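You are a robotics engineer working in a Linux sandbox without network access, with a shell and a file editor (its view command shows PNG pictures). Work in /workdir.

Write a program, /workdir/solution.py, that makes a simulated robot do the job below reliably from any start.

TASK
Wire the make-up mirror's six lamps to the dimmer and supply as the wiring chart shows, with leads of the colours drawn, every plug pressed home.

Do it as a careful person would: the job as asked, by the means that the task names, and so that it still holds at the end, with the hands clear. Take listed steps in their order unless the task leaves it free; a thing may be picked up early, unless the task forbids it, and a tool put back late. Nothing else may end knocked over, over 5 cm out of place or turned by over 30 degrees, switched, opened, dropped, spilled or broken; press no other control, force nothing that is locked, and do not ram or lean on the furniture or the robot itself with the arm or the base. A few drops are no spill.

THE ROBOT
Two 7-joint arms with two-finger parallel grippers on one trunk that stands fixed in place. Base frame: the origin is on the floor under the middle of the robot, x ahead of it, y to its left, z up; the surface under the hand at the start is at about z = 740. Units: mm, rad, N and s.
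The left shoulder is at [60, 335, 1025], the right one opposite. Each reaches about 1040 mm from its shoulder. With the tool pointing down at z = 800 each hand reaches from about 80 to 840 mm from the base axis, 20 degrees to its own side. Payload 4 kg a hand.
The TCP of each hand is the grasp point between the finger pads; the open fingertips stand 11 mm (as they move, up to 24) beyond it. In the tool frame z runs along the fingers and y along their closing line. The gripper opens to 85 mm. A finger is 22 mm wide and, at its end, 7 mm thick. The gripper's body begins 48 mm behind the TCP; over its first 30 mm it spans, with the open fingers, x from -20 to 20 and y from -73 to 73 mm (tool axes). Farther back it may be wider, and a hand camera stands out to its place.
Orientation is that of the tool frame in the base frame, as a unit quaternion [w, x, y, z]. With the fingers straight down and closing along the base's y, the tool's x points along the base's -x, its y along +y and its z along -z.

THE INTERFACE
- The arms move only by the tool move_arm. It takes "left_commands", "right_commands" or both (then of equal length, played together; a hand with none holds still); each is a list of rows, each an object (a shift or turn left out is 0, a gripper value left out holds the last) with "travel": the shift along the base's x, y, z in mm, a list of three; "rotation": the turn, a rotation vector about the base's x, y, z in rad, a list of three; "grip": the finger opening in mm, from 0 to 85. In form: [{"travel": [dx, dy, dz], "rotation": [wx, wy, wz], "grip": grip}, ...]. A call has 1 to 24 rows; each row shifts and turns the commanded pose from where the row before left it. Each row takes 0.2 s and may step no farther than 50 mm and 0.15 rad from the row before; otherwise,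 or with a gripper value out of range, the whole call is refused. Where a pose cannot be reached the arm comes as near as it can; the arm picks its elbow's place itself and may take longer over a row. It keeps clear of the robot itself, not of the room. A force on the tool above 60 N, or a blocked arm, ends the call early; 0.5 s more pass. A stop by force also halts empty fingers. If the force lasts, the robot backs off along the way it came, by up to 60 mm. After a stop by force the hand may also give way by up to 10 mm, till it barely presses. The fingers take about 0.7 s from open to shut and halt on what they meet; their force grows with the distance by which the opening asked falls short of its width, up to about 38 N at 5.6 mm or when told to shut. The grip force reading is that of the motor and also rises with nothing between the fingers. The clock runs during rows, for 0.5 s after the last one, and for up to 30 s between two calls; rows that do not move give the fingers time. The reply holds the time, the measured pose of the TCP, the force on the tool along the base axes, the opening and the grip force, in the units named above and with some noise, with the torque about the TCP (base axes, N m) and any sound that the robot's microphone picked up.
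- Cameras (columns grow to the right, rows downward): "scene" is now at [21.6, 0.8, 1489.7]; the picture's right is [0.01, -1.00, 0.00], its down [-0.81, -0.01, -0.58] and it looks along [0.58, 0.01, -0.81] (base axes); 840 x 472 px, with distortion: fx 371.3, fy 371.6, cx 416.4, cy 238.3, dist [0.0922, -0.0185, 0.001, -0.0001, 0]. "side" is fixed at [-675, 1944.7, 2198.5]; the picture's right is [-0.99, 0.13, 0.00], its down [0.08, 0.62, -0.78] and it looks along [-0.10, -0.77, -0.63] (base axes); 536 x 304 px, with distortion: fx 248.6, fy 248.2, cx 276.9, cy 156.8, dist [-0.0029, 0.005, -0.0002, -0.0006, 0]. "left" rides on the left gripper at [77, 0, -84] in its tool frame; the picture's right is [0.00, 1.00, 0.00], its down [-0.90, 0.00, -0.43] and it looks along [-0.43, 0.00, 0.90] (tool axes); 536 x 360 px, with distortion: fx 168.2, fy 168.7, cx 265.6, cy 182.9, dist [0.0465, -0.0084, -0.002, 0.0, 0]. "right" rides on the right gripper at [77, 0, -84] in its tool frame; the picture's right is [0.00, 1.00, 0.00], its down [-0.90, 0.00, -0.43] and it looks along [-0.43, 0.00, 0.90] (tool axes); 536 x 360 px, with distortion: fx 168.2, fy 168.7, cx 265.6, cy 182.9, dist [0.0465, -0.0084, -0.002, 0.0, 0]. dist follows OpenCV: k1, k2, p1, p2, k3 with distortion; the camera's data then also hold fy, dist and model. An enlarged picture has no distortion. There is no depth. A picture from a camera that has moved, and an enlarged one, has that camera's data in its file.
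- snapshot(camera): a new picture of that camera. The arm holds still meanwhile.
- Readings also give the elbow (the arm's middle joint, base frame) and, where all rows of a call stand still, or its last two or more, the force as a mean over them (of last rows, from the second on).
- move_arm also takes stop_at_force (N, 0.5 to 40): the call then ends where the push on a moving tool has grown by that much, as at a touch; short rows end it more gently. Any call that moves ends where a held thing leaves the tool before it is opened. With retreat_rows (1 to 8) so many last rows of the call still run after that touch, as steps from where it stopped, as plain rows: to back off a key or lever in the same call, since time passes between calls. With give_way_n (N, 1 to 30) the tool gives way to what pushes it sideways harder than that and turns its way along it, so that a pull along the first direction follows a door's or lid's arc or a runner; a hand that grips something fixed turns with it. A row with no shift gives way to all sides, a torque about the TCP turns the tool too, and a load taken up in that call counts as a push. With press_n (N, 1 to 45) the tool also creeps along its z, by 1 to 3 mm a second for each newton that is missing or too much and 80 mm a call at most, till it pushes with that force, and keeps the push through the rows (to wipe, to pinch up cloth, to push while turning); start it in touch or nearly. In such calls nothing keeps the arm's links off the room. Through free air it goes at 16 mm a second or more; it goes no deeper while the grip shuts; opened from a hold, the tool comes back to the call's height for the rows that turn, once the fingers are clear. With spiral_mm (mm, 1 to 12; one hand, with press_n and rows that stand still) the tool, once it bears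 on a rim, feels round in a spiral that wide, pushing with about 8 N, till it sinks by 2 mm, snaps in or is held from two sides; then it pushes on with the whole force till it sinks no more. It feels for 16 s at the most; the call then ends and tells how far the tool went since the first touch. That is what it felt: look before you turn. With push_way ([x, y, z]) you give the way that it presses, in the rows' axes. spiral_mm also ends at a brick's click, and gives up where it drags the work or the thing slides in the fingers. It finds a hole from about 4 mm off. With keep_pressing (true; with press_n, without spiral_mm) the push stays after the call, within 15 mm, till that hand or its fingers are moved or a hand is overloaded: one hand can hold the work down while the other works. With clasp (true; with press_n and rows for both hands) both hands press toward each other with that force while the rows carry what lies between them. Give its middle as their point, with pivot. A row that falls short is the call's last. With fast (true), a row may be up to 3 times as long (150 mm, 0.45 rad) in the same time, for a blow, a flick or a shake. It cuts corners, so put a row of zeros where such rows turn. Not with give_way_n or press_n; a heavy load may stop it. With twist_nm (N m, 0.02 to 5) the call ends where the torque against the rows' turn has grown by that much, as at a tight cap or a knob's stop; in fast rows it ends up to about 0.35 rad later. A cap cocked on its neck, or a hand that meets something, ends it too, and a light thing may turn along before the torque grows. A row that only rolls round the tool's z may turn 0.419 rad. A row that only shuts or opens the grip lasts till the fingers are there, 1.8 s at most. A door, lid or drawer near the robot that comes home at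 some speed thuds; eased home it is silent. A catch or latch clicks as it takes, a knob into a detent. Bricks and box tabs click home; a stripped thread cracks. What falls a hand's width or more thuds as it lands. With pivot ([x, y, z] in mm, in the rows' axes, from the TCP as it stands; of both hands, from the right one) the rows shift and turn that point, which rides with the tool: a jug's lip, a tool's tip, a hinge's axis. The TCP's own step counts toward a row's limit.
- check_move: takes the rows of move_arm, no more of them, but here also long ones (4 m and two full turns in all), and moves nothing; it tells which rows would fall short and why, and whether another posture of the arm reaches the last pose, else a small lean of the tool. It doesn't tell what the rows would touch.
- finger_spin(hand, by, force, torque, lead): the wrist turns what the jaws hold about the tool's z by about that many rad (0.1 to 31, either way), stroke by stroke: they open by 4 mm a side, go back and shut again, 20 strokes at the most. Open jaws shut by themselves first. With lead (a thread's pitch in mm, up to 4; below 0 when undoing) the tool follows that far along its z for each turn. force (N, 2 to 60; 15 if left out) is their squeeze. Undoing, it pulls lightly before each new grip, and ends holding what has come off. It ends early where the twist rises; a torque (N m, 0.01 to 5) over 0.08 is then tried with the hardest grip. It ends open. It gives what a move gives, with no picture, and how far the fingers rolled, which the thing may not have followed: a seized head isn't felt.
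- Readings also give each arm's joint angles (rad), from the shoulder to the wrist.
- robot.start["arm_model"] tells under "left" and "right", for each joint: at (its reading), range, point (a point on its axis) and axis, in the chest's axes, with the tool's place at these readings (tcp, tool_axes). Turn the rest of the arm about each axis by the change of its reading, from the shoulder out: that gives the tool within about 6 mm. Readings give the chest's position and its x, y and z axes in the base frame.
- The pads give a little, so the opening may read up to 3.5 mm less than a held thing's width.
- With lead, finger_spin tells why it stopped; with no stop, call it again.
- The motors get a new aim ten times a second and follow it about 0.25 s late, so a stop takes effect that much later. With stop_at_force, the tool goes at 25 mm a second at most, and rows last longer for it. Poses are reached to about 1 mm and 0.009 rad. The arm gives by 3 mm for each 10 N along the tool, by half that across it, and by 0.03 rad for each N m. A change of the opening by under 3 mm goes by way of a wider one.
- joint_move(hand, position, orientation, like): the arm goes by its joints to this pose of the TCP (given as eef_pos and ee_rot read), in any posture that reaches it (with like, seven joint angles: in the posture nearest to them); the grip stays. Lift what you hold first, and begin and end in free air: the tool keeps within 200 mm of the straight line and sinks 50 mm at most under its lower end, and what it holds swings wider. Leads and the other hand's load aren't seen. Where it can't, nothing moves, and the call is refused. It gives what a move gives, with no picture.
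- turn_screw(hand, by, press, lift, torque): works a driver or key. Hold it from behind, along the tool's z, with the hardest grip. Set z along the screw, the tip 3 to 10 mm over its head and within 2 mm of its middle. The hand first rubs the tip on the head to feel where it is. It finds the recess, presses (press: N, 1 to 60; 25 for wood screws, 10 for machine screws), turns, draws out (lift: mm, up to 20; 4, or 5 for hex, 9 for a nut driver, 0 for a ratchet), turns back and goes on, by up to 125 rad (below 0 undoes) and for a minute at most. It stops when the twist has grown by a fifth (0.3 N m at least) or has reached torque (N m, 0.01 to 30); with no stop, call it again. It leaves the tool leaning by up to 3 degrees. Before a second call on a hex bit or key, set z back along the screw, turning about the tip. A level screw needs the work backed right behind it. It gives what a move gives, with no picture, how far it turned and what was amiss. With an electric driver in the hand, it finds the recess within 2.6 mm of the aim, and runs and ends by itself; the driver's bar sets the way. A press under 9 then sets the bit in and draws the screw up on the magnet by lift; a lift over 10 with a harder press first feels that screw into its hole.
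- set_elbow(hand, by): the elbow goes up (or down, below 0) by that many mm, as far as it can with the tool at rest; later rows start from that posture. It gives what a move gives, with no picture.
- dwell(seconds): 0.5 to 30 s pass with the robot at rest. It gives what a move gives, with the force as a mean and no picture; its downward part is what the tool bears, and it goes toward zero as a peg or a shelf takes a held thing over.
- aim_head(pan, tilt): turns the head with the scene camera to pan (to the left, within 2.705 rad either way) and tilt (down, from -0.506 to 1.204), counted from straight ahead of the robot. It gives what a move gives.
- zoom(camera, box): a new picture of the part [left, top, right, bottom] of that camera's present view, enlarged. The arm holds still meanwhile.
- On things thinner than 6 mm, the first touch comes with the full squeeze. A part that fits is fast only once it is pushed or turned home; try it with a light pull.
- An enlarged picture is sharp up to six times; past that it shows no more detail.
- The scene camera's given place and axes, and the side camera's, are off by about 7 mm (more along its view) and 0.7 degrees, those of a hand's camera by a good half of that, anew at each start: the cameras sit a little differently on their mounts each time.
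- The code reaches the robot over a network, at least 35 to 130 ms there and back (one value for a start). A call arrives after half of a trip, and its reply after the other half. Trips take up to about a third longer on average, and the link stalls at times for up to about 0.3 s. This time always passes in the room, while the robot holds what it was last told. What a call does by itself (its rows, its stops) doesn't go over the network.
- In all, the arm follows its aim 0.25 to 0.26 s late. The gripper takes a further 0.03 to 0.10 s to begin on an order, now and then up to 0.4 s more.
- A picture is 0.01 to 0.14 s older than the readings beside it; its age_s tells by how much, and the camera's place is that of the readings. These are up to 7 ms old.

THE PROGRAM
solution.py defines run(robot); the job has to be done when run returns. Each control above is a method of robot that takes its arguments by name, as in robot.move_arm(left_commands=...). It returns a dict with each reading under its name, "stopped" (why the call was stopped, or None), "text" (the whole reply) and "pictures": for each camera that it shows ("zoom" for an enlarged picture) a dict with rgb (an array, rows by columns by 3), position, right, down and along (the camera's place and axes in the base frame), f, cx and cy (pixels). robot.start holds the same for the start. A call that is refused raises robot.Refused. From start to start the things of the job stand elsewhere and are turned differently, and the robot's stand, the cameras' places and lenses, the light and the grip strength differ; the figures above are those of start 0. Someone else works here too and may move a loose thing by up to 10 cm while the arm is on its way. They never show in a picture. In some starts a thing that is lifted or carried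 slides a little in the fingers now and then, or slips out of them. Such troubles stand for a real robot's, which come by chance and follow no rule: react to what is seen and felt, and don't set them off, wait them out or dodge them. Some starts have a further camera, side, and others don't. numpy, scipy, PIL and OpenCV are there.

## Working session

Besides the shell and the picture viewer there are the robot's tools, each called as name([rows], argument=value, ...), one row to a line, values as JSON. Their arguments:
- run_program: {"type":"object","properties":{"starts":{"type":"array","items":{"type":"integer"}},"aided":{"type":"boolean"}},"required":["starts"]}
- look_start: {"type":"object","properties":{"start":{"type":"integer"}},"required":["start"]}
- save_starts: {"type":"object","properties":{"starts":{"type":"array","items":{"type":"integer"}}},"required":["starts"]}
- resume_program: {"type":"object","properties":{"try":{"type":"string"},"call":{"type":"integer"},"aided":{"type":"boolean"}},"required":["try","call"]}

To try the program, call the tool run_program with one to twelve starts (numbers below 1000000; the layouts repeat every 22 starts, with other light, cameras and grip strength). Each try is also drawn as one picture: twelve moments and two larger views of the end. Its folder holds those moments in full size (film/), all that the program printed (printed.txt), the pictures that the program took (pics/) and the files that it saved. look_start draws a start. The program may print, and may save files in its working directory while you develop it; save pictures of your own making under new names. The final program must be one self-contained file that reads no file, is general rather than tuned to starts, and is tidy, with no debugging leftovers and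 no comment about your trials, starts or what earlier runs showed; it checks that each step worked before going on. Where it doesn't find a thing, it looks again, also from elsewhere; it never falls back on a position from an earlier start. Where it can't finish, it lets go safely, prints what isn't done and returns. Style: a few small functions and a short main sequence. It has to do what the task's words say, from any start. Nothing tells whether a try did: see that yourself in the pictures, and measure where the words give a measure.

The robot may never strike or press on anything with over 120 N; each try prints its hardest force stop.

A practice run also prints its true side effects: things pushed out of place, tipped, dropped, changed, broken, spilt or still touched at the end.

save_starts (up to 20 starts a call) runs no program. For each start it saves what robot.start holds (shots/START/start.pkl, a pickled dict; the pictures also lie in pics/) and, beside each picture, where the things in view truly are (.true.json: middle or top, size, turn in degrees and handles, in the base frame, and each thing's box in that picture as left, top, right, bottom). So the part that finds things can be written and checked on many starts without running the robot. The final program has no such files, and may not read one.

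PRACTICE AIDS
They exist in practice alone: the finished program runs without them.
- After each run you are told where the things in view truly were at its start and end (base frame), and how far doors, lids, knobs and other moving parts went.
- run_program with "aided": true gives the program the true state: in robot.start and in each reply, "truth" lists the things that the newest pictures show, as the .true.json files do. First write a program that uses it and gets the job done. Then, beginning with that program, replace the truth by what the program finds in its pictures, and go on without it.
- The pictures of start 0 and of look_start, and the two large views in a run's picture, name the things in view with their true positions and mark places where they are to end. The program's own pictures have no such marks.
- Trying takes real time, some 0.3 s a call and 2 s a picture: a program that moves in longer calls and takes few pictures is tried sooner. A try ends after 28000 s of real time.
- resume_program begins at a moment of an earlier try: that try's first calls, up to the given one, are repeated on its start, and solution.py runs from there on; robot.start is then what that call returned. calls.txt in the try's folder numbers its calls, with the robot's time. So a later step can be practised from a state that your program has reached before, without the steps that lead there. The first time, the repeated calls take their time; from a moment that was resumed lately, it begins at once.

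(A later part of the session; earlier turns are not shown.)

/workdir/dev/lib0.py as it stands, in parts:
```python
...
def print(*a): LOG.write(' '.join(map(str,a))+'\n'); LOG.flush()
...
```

View /workdir/v/final_plugs.png

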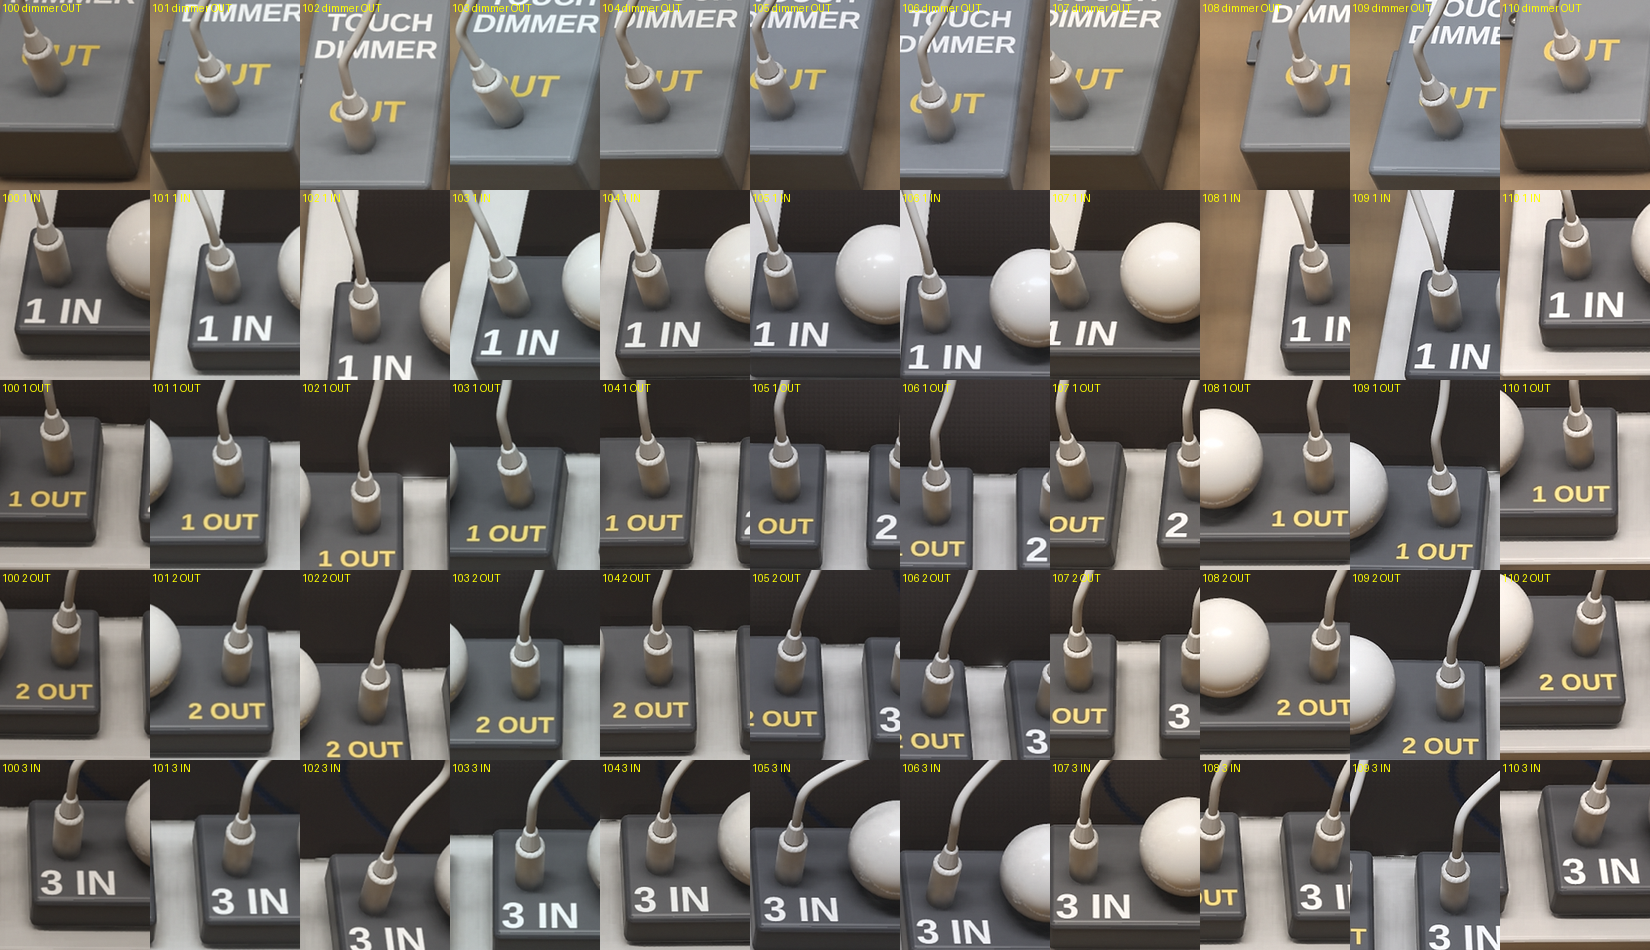

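View /workdir/v/final_scenes.png

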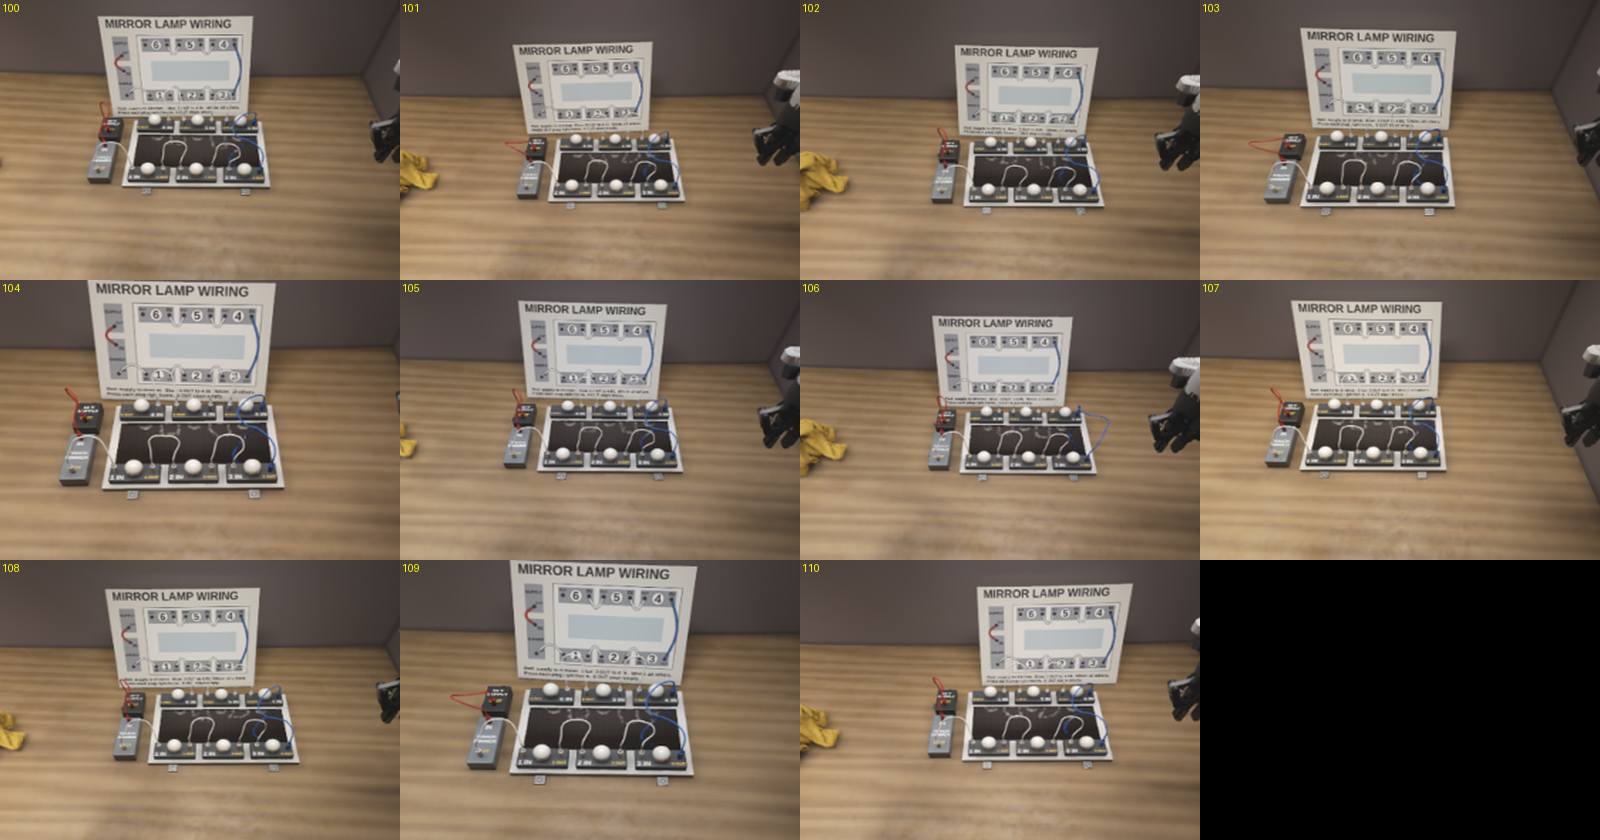

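run_program(starts=[111,112,113,114,115,116,117,118,119,120,121])

```text
start 111: the program ran to its end; ended at 794 s after 435 calls; force stops 0; side effects: none; picture: runs/041_start111/film.png
truly, at the start (base frame, mm): red link lead middle [823.0, 344.0, 743.0]; red barrel plug middle [775.0, 284.0, 745.0], turned -27.0 degrees; red barrel plug middle [816.0, 268.0, 745.0], turned 166.0 degrees; blue link lead middle [633.0, 431.0, 742.0]; blue barrel plug middle [615.0, 337.0, 745.0], turned 3.0 degrees; blue barrel plug middle [659.0, 339.0, 745.0], turned -178.0 degrees; white link lead middle [472.0, 391.0, 743.0]; white barrel plug middle [462.0, 320.0, 745.0], turned 6.0 degrees; white barrel plug middle [505.0, 328.0, 745.0], turned -164.0 degrees; white link lead middle [412.0, -265.0, 743.0]; white barrel plug middle [379.0, -201.0, 745.0], turned 13.0 degrees; white barrel plug middle [423.0, -194.0, 745.0], turned -176.0 degrees; white link lead middle [551.0, -338.0, 743.0]; white barrel plug middle [527.0, -270.0, 745.0], turned 6.0 degrees; white barrel plug middle [571.0, -269.0, 745.0], turned 176.0 degrees; white link lead middle [621.0, -392.0, 743.0]
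truly, at the end (base frame, mm): red link lead middle [639.0, 225.0, 855.0]; red barrel plug middle [658.0, 225.0, 786.0], turned 161.0 degrees; red barrel plug middle [598.0, 225.0, 786.0], turned -135.0 degrees; blue link lead middle [594.0, -217.0, 842.0]; blue barrel plug middle [698.0, -195.0, 786.0], turned -97.0 degrees; blue barrel plug middle [498.0, -195.0, 786.0], turned 74.0 degrees; white link lead middle [712.0, 36.0, 850.0]; white barrel plug middle [698.0, 55.0, 786.0], turned 162.0 degrees; white barrel plug middle [697.0, 10.0, 786.0], turned -171.0 degrees; white link lead middle [711.0, -98.0, 851.0]; white barrel plug middle [698.0, -115.0, 786.0], turned -164.0 degrees; white barrel plug middle [698.0, -70.0, 786.0], turned 147.0 degrees; white link lead middle [511.0, 26.0, 849.0]; white barrel plug middle [498.0, 10.0, 786.0], turned -164.0 degrees; white barrel plug middle [498.0, 56.0, 786.0], turned 141.0 degrees; white link lead middle [507.0, -101.0, 850.0]
All seven leads are plugged in.

start 112: the program ran to its end; ended at 149 s after 88 calls; force stops 0; side effects: none; picture: runs/041_start112/film.png
truly, at the start (base frame, mm): red link lead middle [784.0, 400.0, 743.0]; red barrel plug middle [736.0, 341.0, 745.0], turned -28.0 degrees; red barrel plug middle [777.0, 324.0, 745.0], turned 166.0 degrees; blue link lead middle [664.0, 444.0, 742.0]; blue barrel plug middle [631.0, 354.0, 745.0], turned -7.0 degrees; blue barrel plug middle [675.0, 349.0, 745.0], turned 172.0 degrees; white link lead middle [494.0, 413.0, 743.0]; white barrel plug middle [491.0, 341.0, 745.0], turned 11.0 degrees; white barrel plug middle [534.0, 353.0, 745.0], turned -159.0 degrees; white link lead middle [387.0, -297.0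, 743.0]; white barrel plug middle [382.0, -226.0, 745.0], turned -10.0 degrees; white barrel plug middle [424.0, -237.0, 745.0], turned 161.0 degrees; white link lead middle [544.0, -372.0, 743.0]; white barrel plug middle [527.0, -303.0, 745.0], turned 0.0 degrees; white barrel plug middle [571.0, -306.0, 745.0], turned 171.0 degrees; white link lead middle [665.0, -384.0, 743.0]
truly, at the end (base frame, mm): red link lead middle [784.0, 400.0, 743.0]; red barrel plug middle [736.0, 341.0, 745.0], turned -28.0 degrees; red barrel plug middle [777.0, 324.0, 745.0], turned 166.0 degrees; blue link lead middle [664.0, 444.0, 742.0]; blue barrel plug middle [631.0, 354.0, 745.0], turned -7.0 degrees; blue barrel plug middle [675.0, 349.0, 745.0], turned 172.0 degrees; white link lead middle [494.0, 413.0, 743.0]; white barrel plug middle [491.0, 341.0, 745.0], turned 11.0 degrees; white barrel plug middle [534.0, 353.0, 745.0], turned -159.0 degrees; white link lead middle [387.0, -297.0, 743.0]; white barrel plug middle [382.0, -226.0, 745.0], turned -10.0 degrees; white barrel plug middle [424.0, -237.0, 745.0], turned 161.0 degrees; white link lead middle [544.0, -372.0, 743.0]; white barrel plug middle [527.0, -303.0, 745.0], turned 0.0 degrees; white barrel plug middle [571.0, -306.0, 745.0], turned 171.0 degrees; white link lead middle [665.0, -384.0, 743.0]
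Setback: the sockets don't show clearly
Setback: the sockets don't show clearly
Setback: the sockets don't show clearly
Not done: white lead from 5 IN to 4 OUT, white lead from 6 IN to 5 OUT, white lead from 1 OUT to 2 IN, white lead from 2 OUT to 3 IN, blue lead from 3 OUT to 4 IN, red lead from supply OUT to dimmer IN, white lead from dimmer OUT to 1 IN

start 113: the program ran to its end; ended at 750 s after 434 calls; force stops 0; side effects: none; picture: runs/041_start113/film.png
truly, at the start (base frame, mm): red link lead middle [825.0, 347.0, 743.0]; red barrel plug middle [808.0, 273.0, 745.0], turned -2.0 degrees; red barrel plug middle [852.0, 276.0, 745.0], turned -168.0 degrees; blue link lead middle [575.0, 488.0, 742.0]; blue barrel plug middle [549.0, 396.0, 745.0], turned -2.0 degrees; blue barrel plug middle [593.0, 394.0, 745.0], turned 177.0 degrees; white link lead middle [409.0, 428.0, 743.0]; white barrel plug middle [413.0, 356.0, 745.0], turned 16.0 degrees; white barrel plug middle [454.0, 372.0, 745.0], turned -154.0 degrees; white link lead middle [396.0, -216.0, 743.0]; white barrel plug middle [341.0, -171.0, 745.0], turned 37.0 degrees; white barrel plug middle [378.0, -147.0, 745.0], turned -153.0 degrees; white link lead middle [505.0, -294.0, 743.0]; white barrel plug middle [493.0, -224.0, 745.0], turned -4.0 degrees; white barrel plug middle [536.0, -230.0, 745.0], turned 167.0 degrees; white link lead middle [634.0, -291.0, 743.0]
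truly, at the end (base frame, mm): red link lead middle [643.0, 275.0, 854.0]; red barrel plug middle [658.0, 276.0, 786.0], turned 163.0 degrees; red barrel plug middle [598.0, 275.0, 786.0], turned -161.0 degrees; blue link lead middle [595.0, -164.0, 843.0]; blue barrel plug middle [698.0, -145.0, 786.0], turned -99.0 degrees; blue barrel plug middle [498.0, -145.0, 786.0], turned 74.0 degrees; white link lead middle [713.0, 86.0, 850.0]; white barrel plug middle [698.0, 105.0, 786.0], turned 168.0 degrees; white barrel plug middle [698.0, 60.0, 786.0], turned 165.0 degrees; white link lead middle [711.0, -46.0, 851.0]; white barrel plug middle [698.0, -64.0, 786.0], turned -165.0 degrees; white barrel plug middle [698.0, -20.0, 786.0], turned 157.0 degrees; white link lead middle [513.0, 76.0, 848.0]; white barrel plug middle [498.0, 60.0, 786.0], turned -161.0 degrees; white barrel plug middle [498.0, 105.0, 786.0], turned -176.0 degrees; white link lead middle [507.0, -51.0, 850.0]
All seven leads are plugged in.

start 114: the program ran to its end; ended at 915 s after 528 calls; force stops 0; side effects: none; picture: runs/041_start114/film.png
truly, at the start (base frame, mm): red link lead middle [787.0, 277.0, 743.0]; red barrel plug middle [744.0, 214.0, 745.0], turned -23.0 degrees; red barrel plug middle [786.0, 201.0, 745.0], turned 170.0 degrees; blue link lead middle [634.0, 338.0, 742.0]; blue barrel plug middle [613.0, 244.0, 745.0], turned 1.0 degrees; blue barrel plug middle [657.0, 245.0, 745.0], turned 180.0 degrees; white link lead middle [428.0, 233.0, 743.0]; white barrel plug middle [430.0, 162.0, 745.0], turned 16.0 degrees; white barrel plug middle [472.0, 177.0, 745.0], turned -154.0 degrees; white link lead middle [475.0, -397.0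, 743.0]; white barrel plug middle [439.0, -336.0, 745.0], turned 17.0 degrees; white barrel plug middle [481.0, -326.0, 745.0], turned -173.0 degrees; white link lead middle [547.0, -438.0, 743.0]; white barrel plug middle [534.0, -368.0, 745.0], turned -3.0 degrees; white barrel plug middle [577.0, -373.0, 745.0], turned 168.0 degrees; white link lead middle [695.0, -469.0, 743.0]
truly, at the end (base frame, mm): red link lead middle [688.0, 130.0, 855.0]; red barrel plug middle [708.0, 126.0, 786.0], turned 164.0 degrees; red barrel plug middle [648.0, 125.0, 786.0], turned -129.0 degrees; blue link lead middle [655.0, -263.0, 819.0]; blue barrel plug middle [548.0, -295.0, 786.0], turned 104.0 degrees; blue barrel plug middle [748.0, -295.0, 786.0], turned -120.0 degrees; white link lead middle [764.0, -63.0, 849.0]; white barrel plug middle [748.0, -44.0, 786.0], turned 165.0 degrees; white barrel plug middle [748.0, -90.0, 786.0], turned 177.0 degrees; white link lead middle [762.0, -197.0, 850.0]; white barrel plug middle [748.0, -215.0, 786.0], turned -163.0 degrees; white barrel plug middle [748.0, -170.0, 786.0], turned 163.0 degrees; white link lead middle [562.0, -75.0, 849.0]; white barrel plug middle [548.0, -90.0, 786.0], turned -165.0 degrees; white barrel plug middle [548.0, -45.0, 786.0], turned 139.0 degrees; white link lead middle [560.0, -200.0, 847.0]
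Setback from dimmer OUT to 1 IN: the fingers didn't shut on the plug
All seven leads are plugged in.

start 115: the program ran to its end; ended at 777 s after 439 calls; force stops 0; side effects: none; picture: runs/041_start115/film.png
truly, at the start (base frame, mm): red link lead middle [717.0, 410.0, 743.0]; red barrel plug middle [718.0, 334.0, 745.0], turned 12.0 degrees; red barrel plug middle [760.0, 347.0, 745.0], turned -155.0 degrees; blue link lead middle [642.0, 443.0, 742.0]; blue barrel plug middle [622.0, 350.0, 745.0], turned 2.0 degrees; blue barrel plug middle [666.0, 350.0, 745.0], turned -179.0 degrees; white link lead middle [450.0, 356.0, 743.0]; white barrel plug middle [453.0, 284.0, 745.0], turned 16.0 degrees; white barrel plug middle [494.0, 300.0, 745.0], turned -154.0 degrees; white link lead middle [448.0, -369.0, 743.0]; white barrel plug middle [454.0, -298.0, 745.0], turned -18.0 degrees; white barrel plug middle [494.0, -315.0, 745.0], turned 152.0 degrees; white link lead middle [576.0, -350.0, 743.0]; white barrel plug middle [570.0, -279.0, 745.0], turned -9.0 degrees; white barrel plug middle [613.0, -289.0, 745.0], turned 162.0 degrees; white link lead middle [711.0, -351.0, 743.0]
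truly, at the end (base frame, mm): red link lead middle [689.0, 225.0, 855.0]; red barrel plug middle [708.0, 225.0, 786.0], turned 163.0 degrees; red barrel plug middle [648.0, 225.0, 786.0], turned -136.0 degrees; blue link lead middle [654.0, -166.0, 827.0]; blue barrel plug middle [548.0, -195.0, 786.0], turned 102.0 degrees; blue barrel plug middle [748.0, -195.0, 786.0], turned -116.0 degrees; white link lead middle [765.0, 37.0, 849.0]; white barrel plug middle [748.0, 55.0, 786.0], turned 166.0 degrees; white barrel plug middle [748.0, 10.0, 786.0], turned 176.0 degrees; white link lead middle [763.0, -98.0, 850.0]; white barrel plug middle [748.0, -115.0, 786.0], turned -148.0 degrees; white barrel plug middle [748.0, -70.0, 786.0], turned 141.0 degrees; white link lead middle [561.0, 25.0, 849.0]; white barrel plug middle [548.0, 10.0, 786.0], turned -165.0 degrees; white barrel plug middle [548.0, 55.0, 786.0], turned 149.0 degrees; white link lead middle [559.0, -103.0, 848.0]
All seven leads are plugged in.

start 116: the program ran to its end; ended at 797 s after 438 calls; force stops 0; side effects: none; picture: runs/041_start116/film.png
truly, at the start (base frame, mm): red link lead middle [761.0, 385.0, 743.0]; red barrel plug middle [745.0, 310.0, 745.0], turned -1.0 degrees; red barrel plug middle [789.0, 314.0, 745.0], turned -166.0 degrees; blue link lead middle [594.0, 417.0, 742.0]; blue barrel plug middle [612.0, 323.0, 745.0], turned 24.0 degrees; blue barrel plug middle [652.0, 341.0, 745.0], turned -157.0 degrees; white link lead middle [373.0, 310.0, 743.0]; white barrel plug middle [394.0, 241.0, 745.0], turned 31.0 degrees; white barrel plug middle [430.0, 267.0, 745.0], turned -139.0 degrees; white link lead middle [427.0, -369.0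, 743.0]; white barrel plug middle [401.0, -303.0, 745.0], turned 8.0 degrees; white barrel plug middle [445.0, -300.0, 745.0], turned 178.0 degrees; white link lead middle [577.0, -391.0, 743.0]; white barrel plug middle [535.0, -333.0, 745.0], turned -174.0 degrees; white barrel plug middle [577.0, -320.0, 745.0], turned 24.0 degrees; white link lead middle [626.0, -342.0, 745.0]
truly, at the end (base frame, mm): red link lead middle [616.0, 249.0, 844.0]; red barrel plug middle [598.0, 225.0, 786.0], turned -25.0 degrees; red barrel plug middle [658.0, 225.0, 786.0], turned 73.0 degrees; blue link lead middle [604.0, -168.0, 828.0]; blue barrel plug middle [498.0, -195.0, 786.0], turned 102.0 degrees; blue barrel plug middle [698.0, -196.0, 786.0], turned -122.0 degrees; white link lead middle [714.0, 37.0, 849.0]; white barrel plug middle [698.0, 55.0, 786.0], turned 167.0 degrees; white barrel plug middle [698.0, 10.0, 786.0], turned -171.0 degrees; white link lead middle [711.0, -100.0, 851.0]; white barrel plug middle [698.0, -115.0, 786.0], turned -165.0 degrees; white barrel plug middle [698.0, -70.0, 786.0], turned 149.0 degrees; white link lead middle [512.0, 24.0, 849.0]; white barrel plug middle [498.0, 10.0, 786.0], turned -162.0 degrees; white barrel plug middle [498.0, 55.0, 786.0], turned 135.0 degrees; white link lead middle [511.0, -103.0, 847.0]
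All seven leads are plugged in.

start 117: the program ran to its end; ended at 832 s after 459 calls; force stops 0; side effects: none; picture: runs/041_start117/film.png
truly, at the start (base frame, mm): red link lead middle [721.0, 441.0, 743.0]; red barrel plug middle [715.0, 365.0, 745.0], turned 7.0 degrees; red barrel plug middle [758.0, 375.0, 745.0], turned -159.0 degrees; blue link lead middle [655.0, 455.0, 742.0]; blue barrel plug middle [613.0, 369.0, 745.0], turned -13.0 degrees; blue barrel plug middle [656.0, 359.0, 745.0], turned 167.0 degrees; white link lead middle [490.0, 467.0, 743.0]; white barrel plug middle [496.0, 396.0, 745.0], turned 18.0 degrees; white barrel plug middle [536.0, 413.0, 745.0], turned -151.0 degrees; white link lead middle [460.0, -295.0, 743.0]; white barrel plug middle [433.0, -229.0, 745.0], turned 8.0 degrees; white barrel plug middle [477.0, -226.0, 745.0], turned 179.0 degrees; white link lead middle [535.0, -343.0, 743.0]; white barrel plug middle [532.0, -271.0, 745.0], turned -11.0 degrees; white barrel plug middle [575.0, -283.0, 745.0], turned 159.0 degrees; white link lead middle [651.0, -341.0, 743.0]
truly, at the end (base frame, mm): red link lead middle [636.0, 280.0, 856.0]; red barrel plug middle [658.0, 276.0, 786.0], turned 164.0 degrees; red barrel plug middle [598.0, 275.0, 786.0], turned -144.0 degrees; blue link lead middle [606.0, -116.0, 830.0]; blue barrel plug middle [498.0, -145.0, 786.0], turned 104.0 degrees; blue barrel plug middle [698.0, -145.0, 786.0], turned -132.0 degrees; white link lead middle [488.0, 86.0, 852.0]; white barrel plug middle [498.0, 60.0, 786.0], turned -53.0 degrees; white barrel plug middle [498.0, 106.0, 786.0], turned 49.0 degrees; white link lead middle [711.0,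 -47.0, 851.0]; white barrel plug middle [698.0, -65.0, 786.0], turned -163.0 degrees; white barrel plug middle [698.0, -20.0, 786.0], turned 154.0 degrees; white link lead middle [711.0, 75.0, 850.0]; white barrel plug middle [697.0, 60.0, 786.0], turned 169.0 degrees; white barrel plug middle [698.0, 106.0, 786.0], turned 153.0 degrees; white link lead middle [508.0, -51.0, 849.0]
Setback from 6 IN to 5 OUT: stopped in row 7 (left hand): the held thing left the tool; the commanded pose is now the measured one
All seven leads are plugged in.

start 118: the program ran to its end; ended at 802 s after 470 calls; force stops 0; side effects: none; picture: runs/041_start118/film.png
truly, at the start (base frame, mm): red link lead middle [745.0, 498.0, 743.0]; red barrel plug middle [742.0, 422.0, 745.0], turned 9.0 degrees; red barrel plug middle [785.0, 433.0, 745.0], turned -157.0 degrees; blue link lead middle [652.0, 490.0, 742.0]; blue barrel plug middle [648.0, 395.0, 745.0], turned 11.0 degrees; blue barrel plug middle [691.0, 403.0, 745.0], turned -170.0 degrees; white link lead middle [449.0, 399.0, 743.0]; white barrel plug middle [432.0, 330.0, 745.0], turned 0.0 degrees; white barrel plug middle [476.0, 333.0, 745.0], turned -170.0 degrees; white link lead middle [437.0, -192.0, 743.0]; white barrel plug middle [438.0, -121.0, 745.0], turned -15.0 degrees; white barrel plug middle [480.0, -135.0, 745.0], turned 156.0 degrees; white link lead middle [573.0, -282.0, 743.0]; white barrel plug middle [576.0, -211.0, 745.0], turned -16.0 degrees; white barrel plug middle [617.0, -226.0, 745.0], turned 154.0 degrees; white link lead middle [671.0, -242.0, 743.0]
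truly, at the end (base frame, mm): red link lead middle [689.0, 328.0, 855.0]; red barrel plug middle [708.0, 326.0, 786.0], turned 159.0 degrees; red barrel plug middle [648.0, 325.0, 786.0], turned -147.0 degrees; blue link lead middle [648.0, -116.0, 839.0]; blue barrel plug middle [748.0, -95.0, 786.0], turned -93.0 degrees; blue barrel plug middle [548.0, -94.0, 786.0], turned 135.0 degrees; white link lead middle [762.0, 15.0, 850.0]; white barrel plug middle [748.0, 31.0, 786.0], turned 164.0 degrees; white barrel plug middle [748.0, -15.0, 786.0], turned -159.0 degrees; white link lead middle [758.0, 124.0, 850.0]; white barrel plug middle [748.0, 110.0, 786.0], turned 160.0 degrees; white barrel plug middle [748.0, 155.0, 786.0], turned 162.0 degrees; white link lead middle [562.0, 126.0, 849.0]; white barrel plug middle [548.0, 110.0, 786.0], turned -166.0 degrees; white barrel plug middle [548.0, 156.0, 786.0], turned 148.0 degrees; white link lead middle [563.0, 0.0, 849.0]
All seven leads are plugged in.

start 119: the program ran to its end; ended at 769 s after 431 calls; force stops 0; side effects: none; picture: runs/041_start119/film.png
truly, at the start (base frame, mm): red link lead middle [801.0, 280.0, 743.0]; red barrel plug middle [758.0, 217.0, 745.0], turned -24.0 degrees; red barrel plug middle [800.0, 203.0, 745.0], turned 170.0 degrees; blue link lead middle [668.0, 316.0, 742.0]; blue barrel plug middle [627.0, 230.0, 745.0], turned -12.0 degrees; blue barrel plug middle [670.0, 220.0, 745.0], turned 167.0 degrees; white link lead middle [432.0, 253.0, 743.0]; white barrel plug middle [429.0, 181.0, 745.0], turned 11.0 degrees; white barrel plug middle [471.0, 193.0, 745.0], turned -159.0 degrees; white link lead middle [458.0, -422.0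, 743.0]; white barrel plug middle [444.0, -352.0, 745.0], turned -2.0 degrees; white barrel plug middle [487.0, -357.0, 745.0], turned 169.0 degrees; white link lead middle [598.0, -435.0, 743.0]; white barrel plug middle [580.0, -366.0, 745.0], turned 1.0 degrees; white barrel plug middle [624.0, -369.0, 745.0], turned 172.0 degrees; white link lead middle [661.0, -476.0, 743.0]
truly, at the end (base frame, mm): red link lead middle [689.0, 125.0, 855.0]; red barrel plug middle [708.0, 125.0, 786.0], turned 159.0 degrees; red barrel plug middle [648.0, 125.0, 786.0], turned -138.0 degrees; blue link lead middle [655.0, -263.0, 828.0]; blue barrel plug middle [548.0, -295.0, 786.0], turned 115.0 degrees; blue barrel plug middle [748.0, -295.0, 786.0], turned -125.0 degrees; white link lead middle [765.0, -62.0, 849.0]; white barrel plug middle [748.0, -44.0, 786.0], turned 164.0 degrees; white barrel plug middle [748.0, -90.0, 786.0], turned -169.0 degrees; white link lead middle [762.0, -197.0, 850.0]; white barrel plug middle [748.0, -215.0, 786.0], turned -165.0 degrees; white barrel plug middle [748.0, -170.0, 786.0], turned 169.0 degrees; white link lead middle [561.0, -74.0, 850.0]; white barrel plug middle [548.0, -90.0, 786.0], turned -167.0 degrees; white barrel plug middle [548.0, -45.0, 786.0], turned 149.0 degrees; white link lead middle [557.0, -197.0, 849.0]
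All seven leads are plugged in.

start 120: the program ran to its end; ended at 142 s after 84 calls; force stops 0; side effects: none; picture: runs/041_start120/film.png
truly, at the start (base frame, mm): red link lead middle [691.0, 516.0, 743.0]; red barrel plug middle [676.0, 441.0, 745.0], turned 0.0 degrees; red barrel plug middle [720.0, 445.0, 745.0], turned -166.0 degrees; blue link lead middle [562.0, 544.0, 742.0]; blue barrel plug middle [568.0, 449.0, 745.0], turned 17.0 degrees; blue barrel plug middle [610.0, 462.0, 745.0], turned -162.0 degrees; white link lead middle [517.0, 472.0, 743.0]; white barrel plug middle [467.0, 421.0, 745.0], turned -30.0 degrees; white barrel plug middle [507.0, 401.0, 745.0], turned 160.0 degrees; white link lead middle [351.0, -209.0, 743.0]; white barrel plug middle [351.0, -137.0, 745.0], turned -14.0 degrees; white barrel plug middle [393.0, -151.0, 745.0], turned 156.0 degrees; white link lead middle [478.0, -233.0, 743.0]; white barrel plug middle [464.0, -163.0, 745.0], turned -3.0 degrees; white barrel plug middle [508.0, -168.0, 745.0], turned 168.0 degrees; white link lead middle [585.0, -238.0, 743.0]
truly, at the end (base frame, mm): red link lead middle [691.0, 516.0, 743.0]; red barrel plug middle [676.0, 441.0, 745.0], turned 0.0 degrees; red barrel plug middle [720.0, 445.0, 745.0], turned -166.0 degrees; blue link lead middle [562.0, 544.0, 742.0]; blue barrel plug middle [568.0, 449.0, 745.0], turned 17.0 degrees; blue barrel plug middle [610.0, 462.0, 745.0], turned -162.0 degrees; white link lead middle [517.0, 472.0, 743.0]; white barrel plug middle [467.0, 421.0, 745.0], turned -30.0 degrees; white barrel plug middle [507.0, 401.0, 745.0], turned 160.0 degrees; white link lead middle [351.0, -209.0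, 743.0]; white barrel plug middle [351.0, -137.0, 745.0], turned -14.0 degrees; white barrel plug middle [393.0, -151.0, 745.0], turned 156.0 degrees; white link lead middle [478.0, -233.0, 743.0]; white barrel plug middle [464.0, -163.0, 745.0], turned -3.0 degrees; white barrel plug middle [508.0, -168.0, 745.0], turned 168.0 degrees; white link lead middle [585.0, -238.0, 743.0]
Setback: the sockets don't show clearly
Setback: the sockets don't show clearly
Setback: the sockets don't show clearly
Not done: white lead from 5 IN to 4 OUT, white lead from 6 IN to 5 OUT, white lead from 1 OUT to 2 IN, white lead from 2 OUT to 3 IN, blue lead from 3 OUT to 4 IN, red lead from supply OUT to dimmer IN, white lead from dimmer OUT to 1 IN

start 121: the program ran to its end; ended at 748 s after 425 calls; force stops 0; side effects: none; picture: runs/041_start121/film.png
truly, at the start (base frame, mm): red link lead middle [793.0, 363.0, 743.0]; red barrel plug middle [801.0, 287.0, 745.0], turned 17.0 degrees; red barrel plug middle [841.0, 304.0, 745.0], turned -150.0 degrees; blue link lead middle [568.0, 471.0, 742.0]; blue barrel plug middle [589.0, 378.0, 745.0], turned 26.0 degrees; blue barrel plug middle [628.0, 397.0, 745.0], turned -155.0 degrees; white link lead middle [500.0, 442.0, 743.0]; white barrel plug middle [471.0, 377.0, 745.0], turned -11.0 degrees; white barrel plug middle [514.0, 372.0, 745.0], turned 179.0 degrees; white link lead middle [334.0, -211.0, 743.0]; white barrel plug middle [331.0, -140.0, 745.0], turned -11.0 degrees; white barrel plug middle [374.0, -152.0, 745.0], turned 159.0 degrees; white link lead middle [543.0, -318.0, 743.0]; white barrel plug middle [514.0, -253.0, 745.0], turned 10.0 degrees; white barrel plug middle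 [558.0, -248.0, 745.0], turned -179.0 degrees; white link lead middle [636.0, -325.0, 743.0]
truly, at the end (base frame, mm): red link lead middle [641.0, 278.0, 854.0]; red barrel plug middle [658.0, 275.0, 786.0], turned 164.0 degrees; red barrel plug middle [598.0, 275.0, 786.0], turned -160.0 degrees; blue link lead middle [607.0, -115.0, 828.0]; blue barrel plug middle [499.0, -144.0, 786.0], turned 105.0 degrees; blue barrel plug middle [698.0, -145.0, 786.0], turned -128.0 degrees; white link lead middle [715.0, 87.0, 849.0]; white barrel plug middle [698.0, 105.0, 786.0], turned 163.0 degrees; white barrel plug middle [698.0, 60.0, 786.0], turned -179.0 degrees; white link lead middle [710.0, -49.0, 851.0]; white barrel plug middle [698.0, -65.0, 786.0], turned -165.0 degrees; white barrel plug middle [698.0, -20.0, 786.0], turned 140.0 degrees; white link lead middle [511.0, 74.0, 850.0]; white barrel plug middle [498.0, 60.0, 786.0], turned -165.0 degrees; white barrel plug middle [498.0, 105.0, 786.0], turned 150.0 degrees; white link lead middle [509.0, -52.0, 849.0]
All seven leads are plugged in.
```

```bash
cd /workdir; ls runs/041_start112/pics | head -50; cat runs/041_start112/pics/$(ls runs/041_start112/pics | grep zoom.json | head -1); python3 - <<'E'
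import glob
from PIL import Image, ImageDraw
for s in (112,120):
    fs=sorted(glob.glob(f'runs/041_start{s}/pics/*_zoom.png'))[:13]
    W,H=400,260
    sheet=Image.new('RGB',(W*4,H*4))
    for c,f in enumerate(fs):
        im=Image.open(f); print(im.size,end=' ')
        im=im.resize((W,H),Image.LANCZOS)
        ImageDraw.Draw(im).text((2,2),f[-12:],fill=(255,255,0))
        sheet.paste(im,(c%4*W,c//4*H))
    sheet.save(f'v/m{s}.png')
E
```

```text
000_left.json
000_left.png
000_right.json
000_right.png
000_scene.json
000_scene.png
000_side.json
000_side.png
002_scene.json
002_scene.png
007_zoom.json
007_zoom.png
008_zoom.json
008_zoom.png
009_zoom.json
009_zoom.png
012_zoom.json
012_zoom.png
014_zoom.json
014_zoom.png
017_zoom.json
017_zoom.png
019_zoom.json
019_zoom.png
022_zoom.json
022_zoom.png
027_zoom.json
027_zoom.png
030_zoom.json
030_zoom.png
032_zoom.json
032_zoom.png
035_zoom.json
035_zoom.png
037_zoom.json
037_zoom.png
042_zoom.json
042_zoom.png
043_zoom.json
043_zoom.png
044_zoom.json
044_zoom.png
047_zoom.json
047_zoom.png
049_zoom.json
049_zoom.png
052_zoom.json
052_zoom.png
054_zoom.json
054_zoom.png
{"position": [21.4, -0.1, 1489.5], "right": [-0.0014, -1.0, 0.0], "down": [-0.8139, 0.0011, -0.581], "along": [0.581, -0.0008, -0.8139], "f": 694.1, "cx": 420.6, "cy": 273.6, "age_s": 0.029}(840, 475) (840, 475) (840, 475) (536, 357) (536, 357) (536, 357) (536, 357) (536, 357) (536, 357) (536, 357) (536, 357) (536, 357) (536, 357) (840, 475) (840, 475) (840, 475) (536, 357) (536, 357) (536, 357) (536, 357) (536, 357) (536, 357) (536, 357) (536, 357) (536, 357) (536, 357) 
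```

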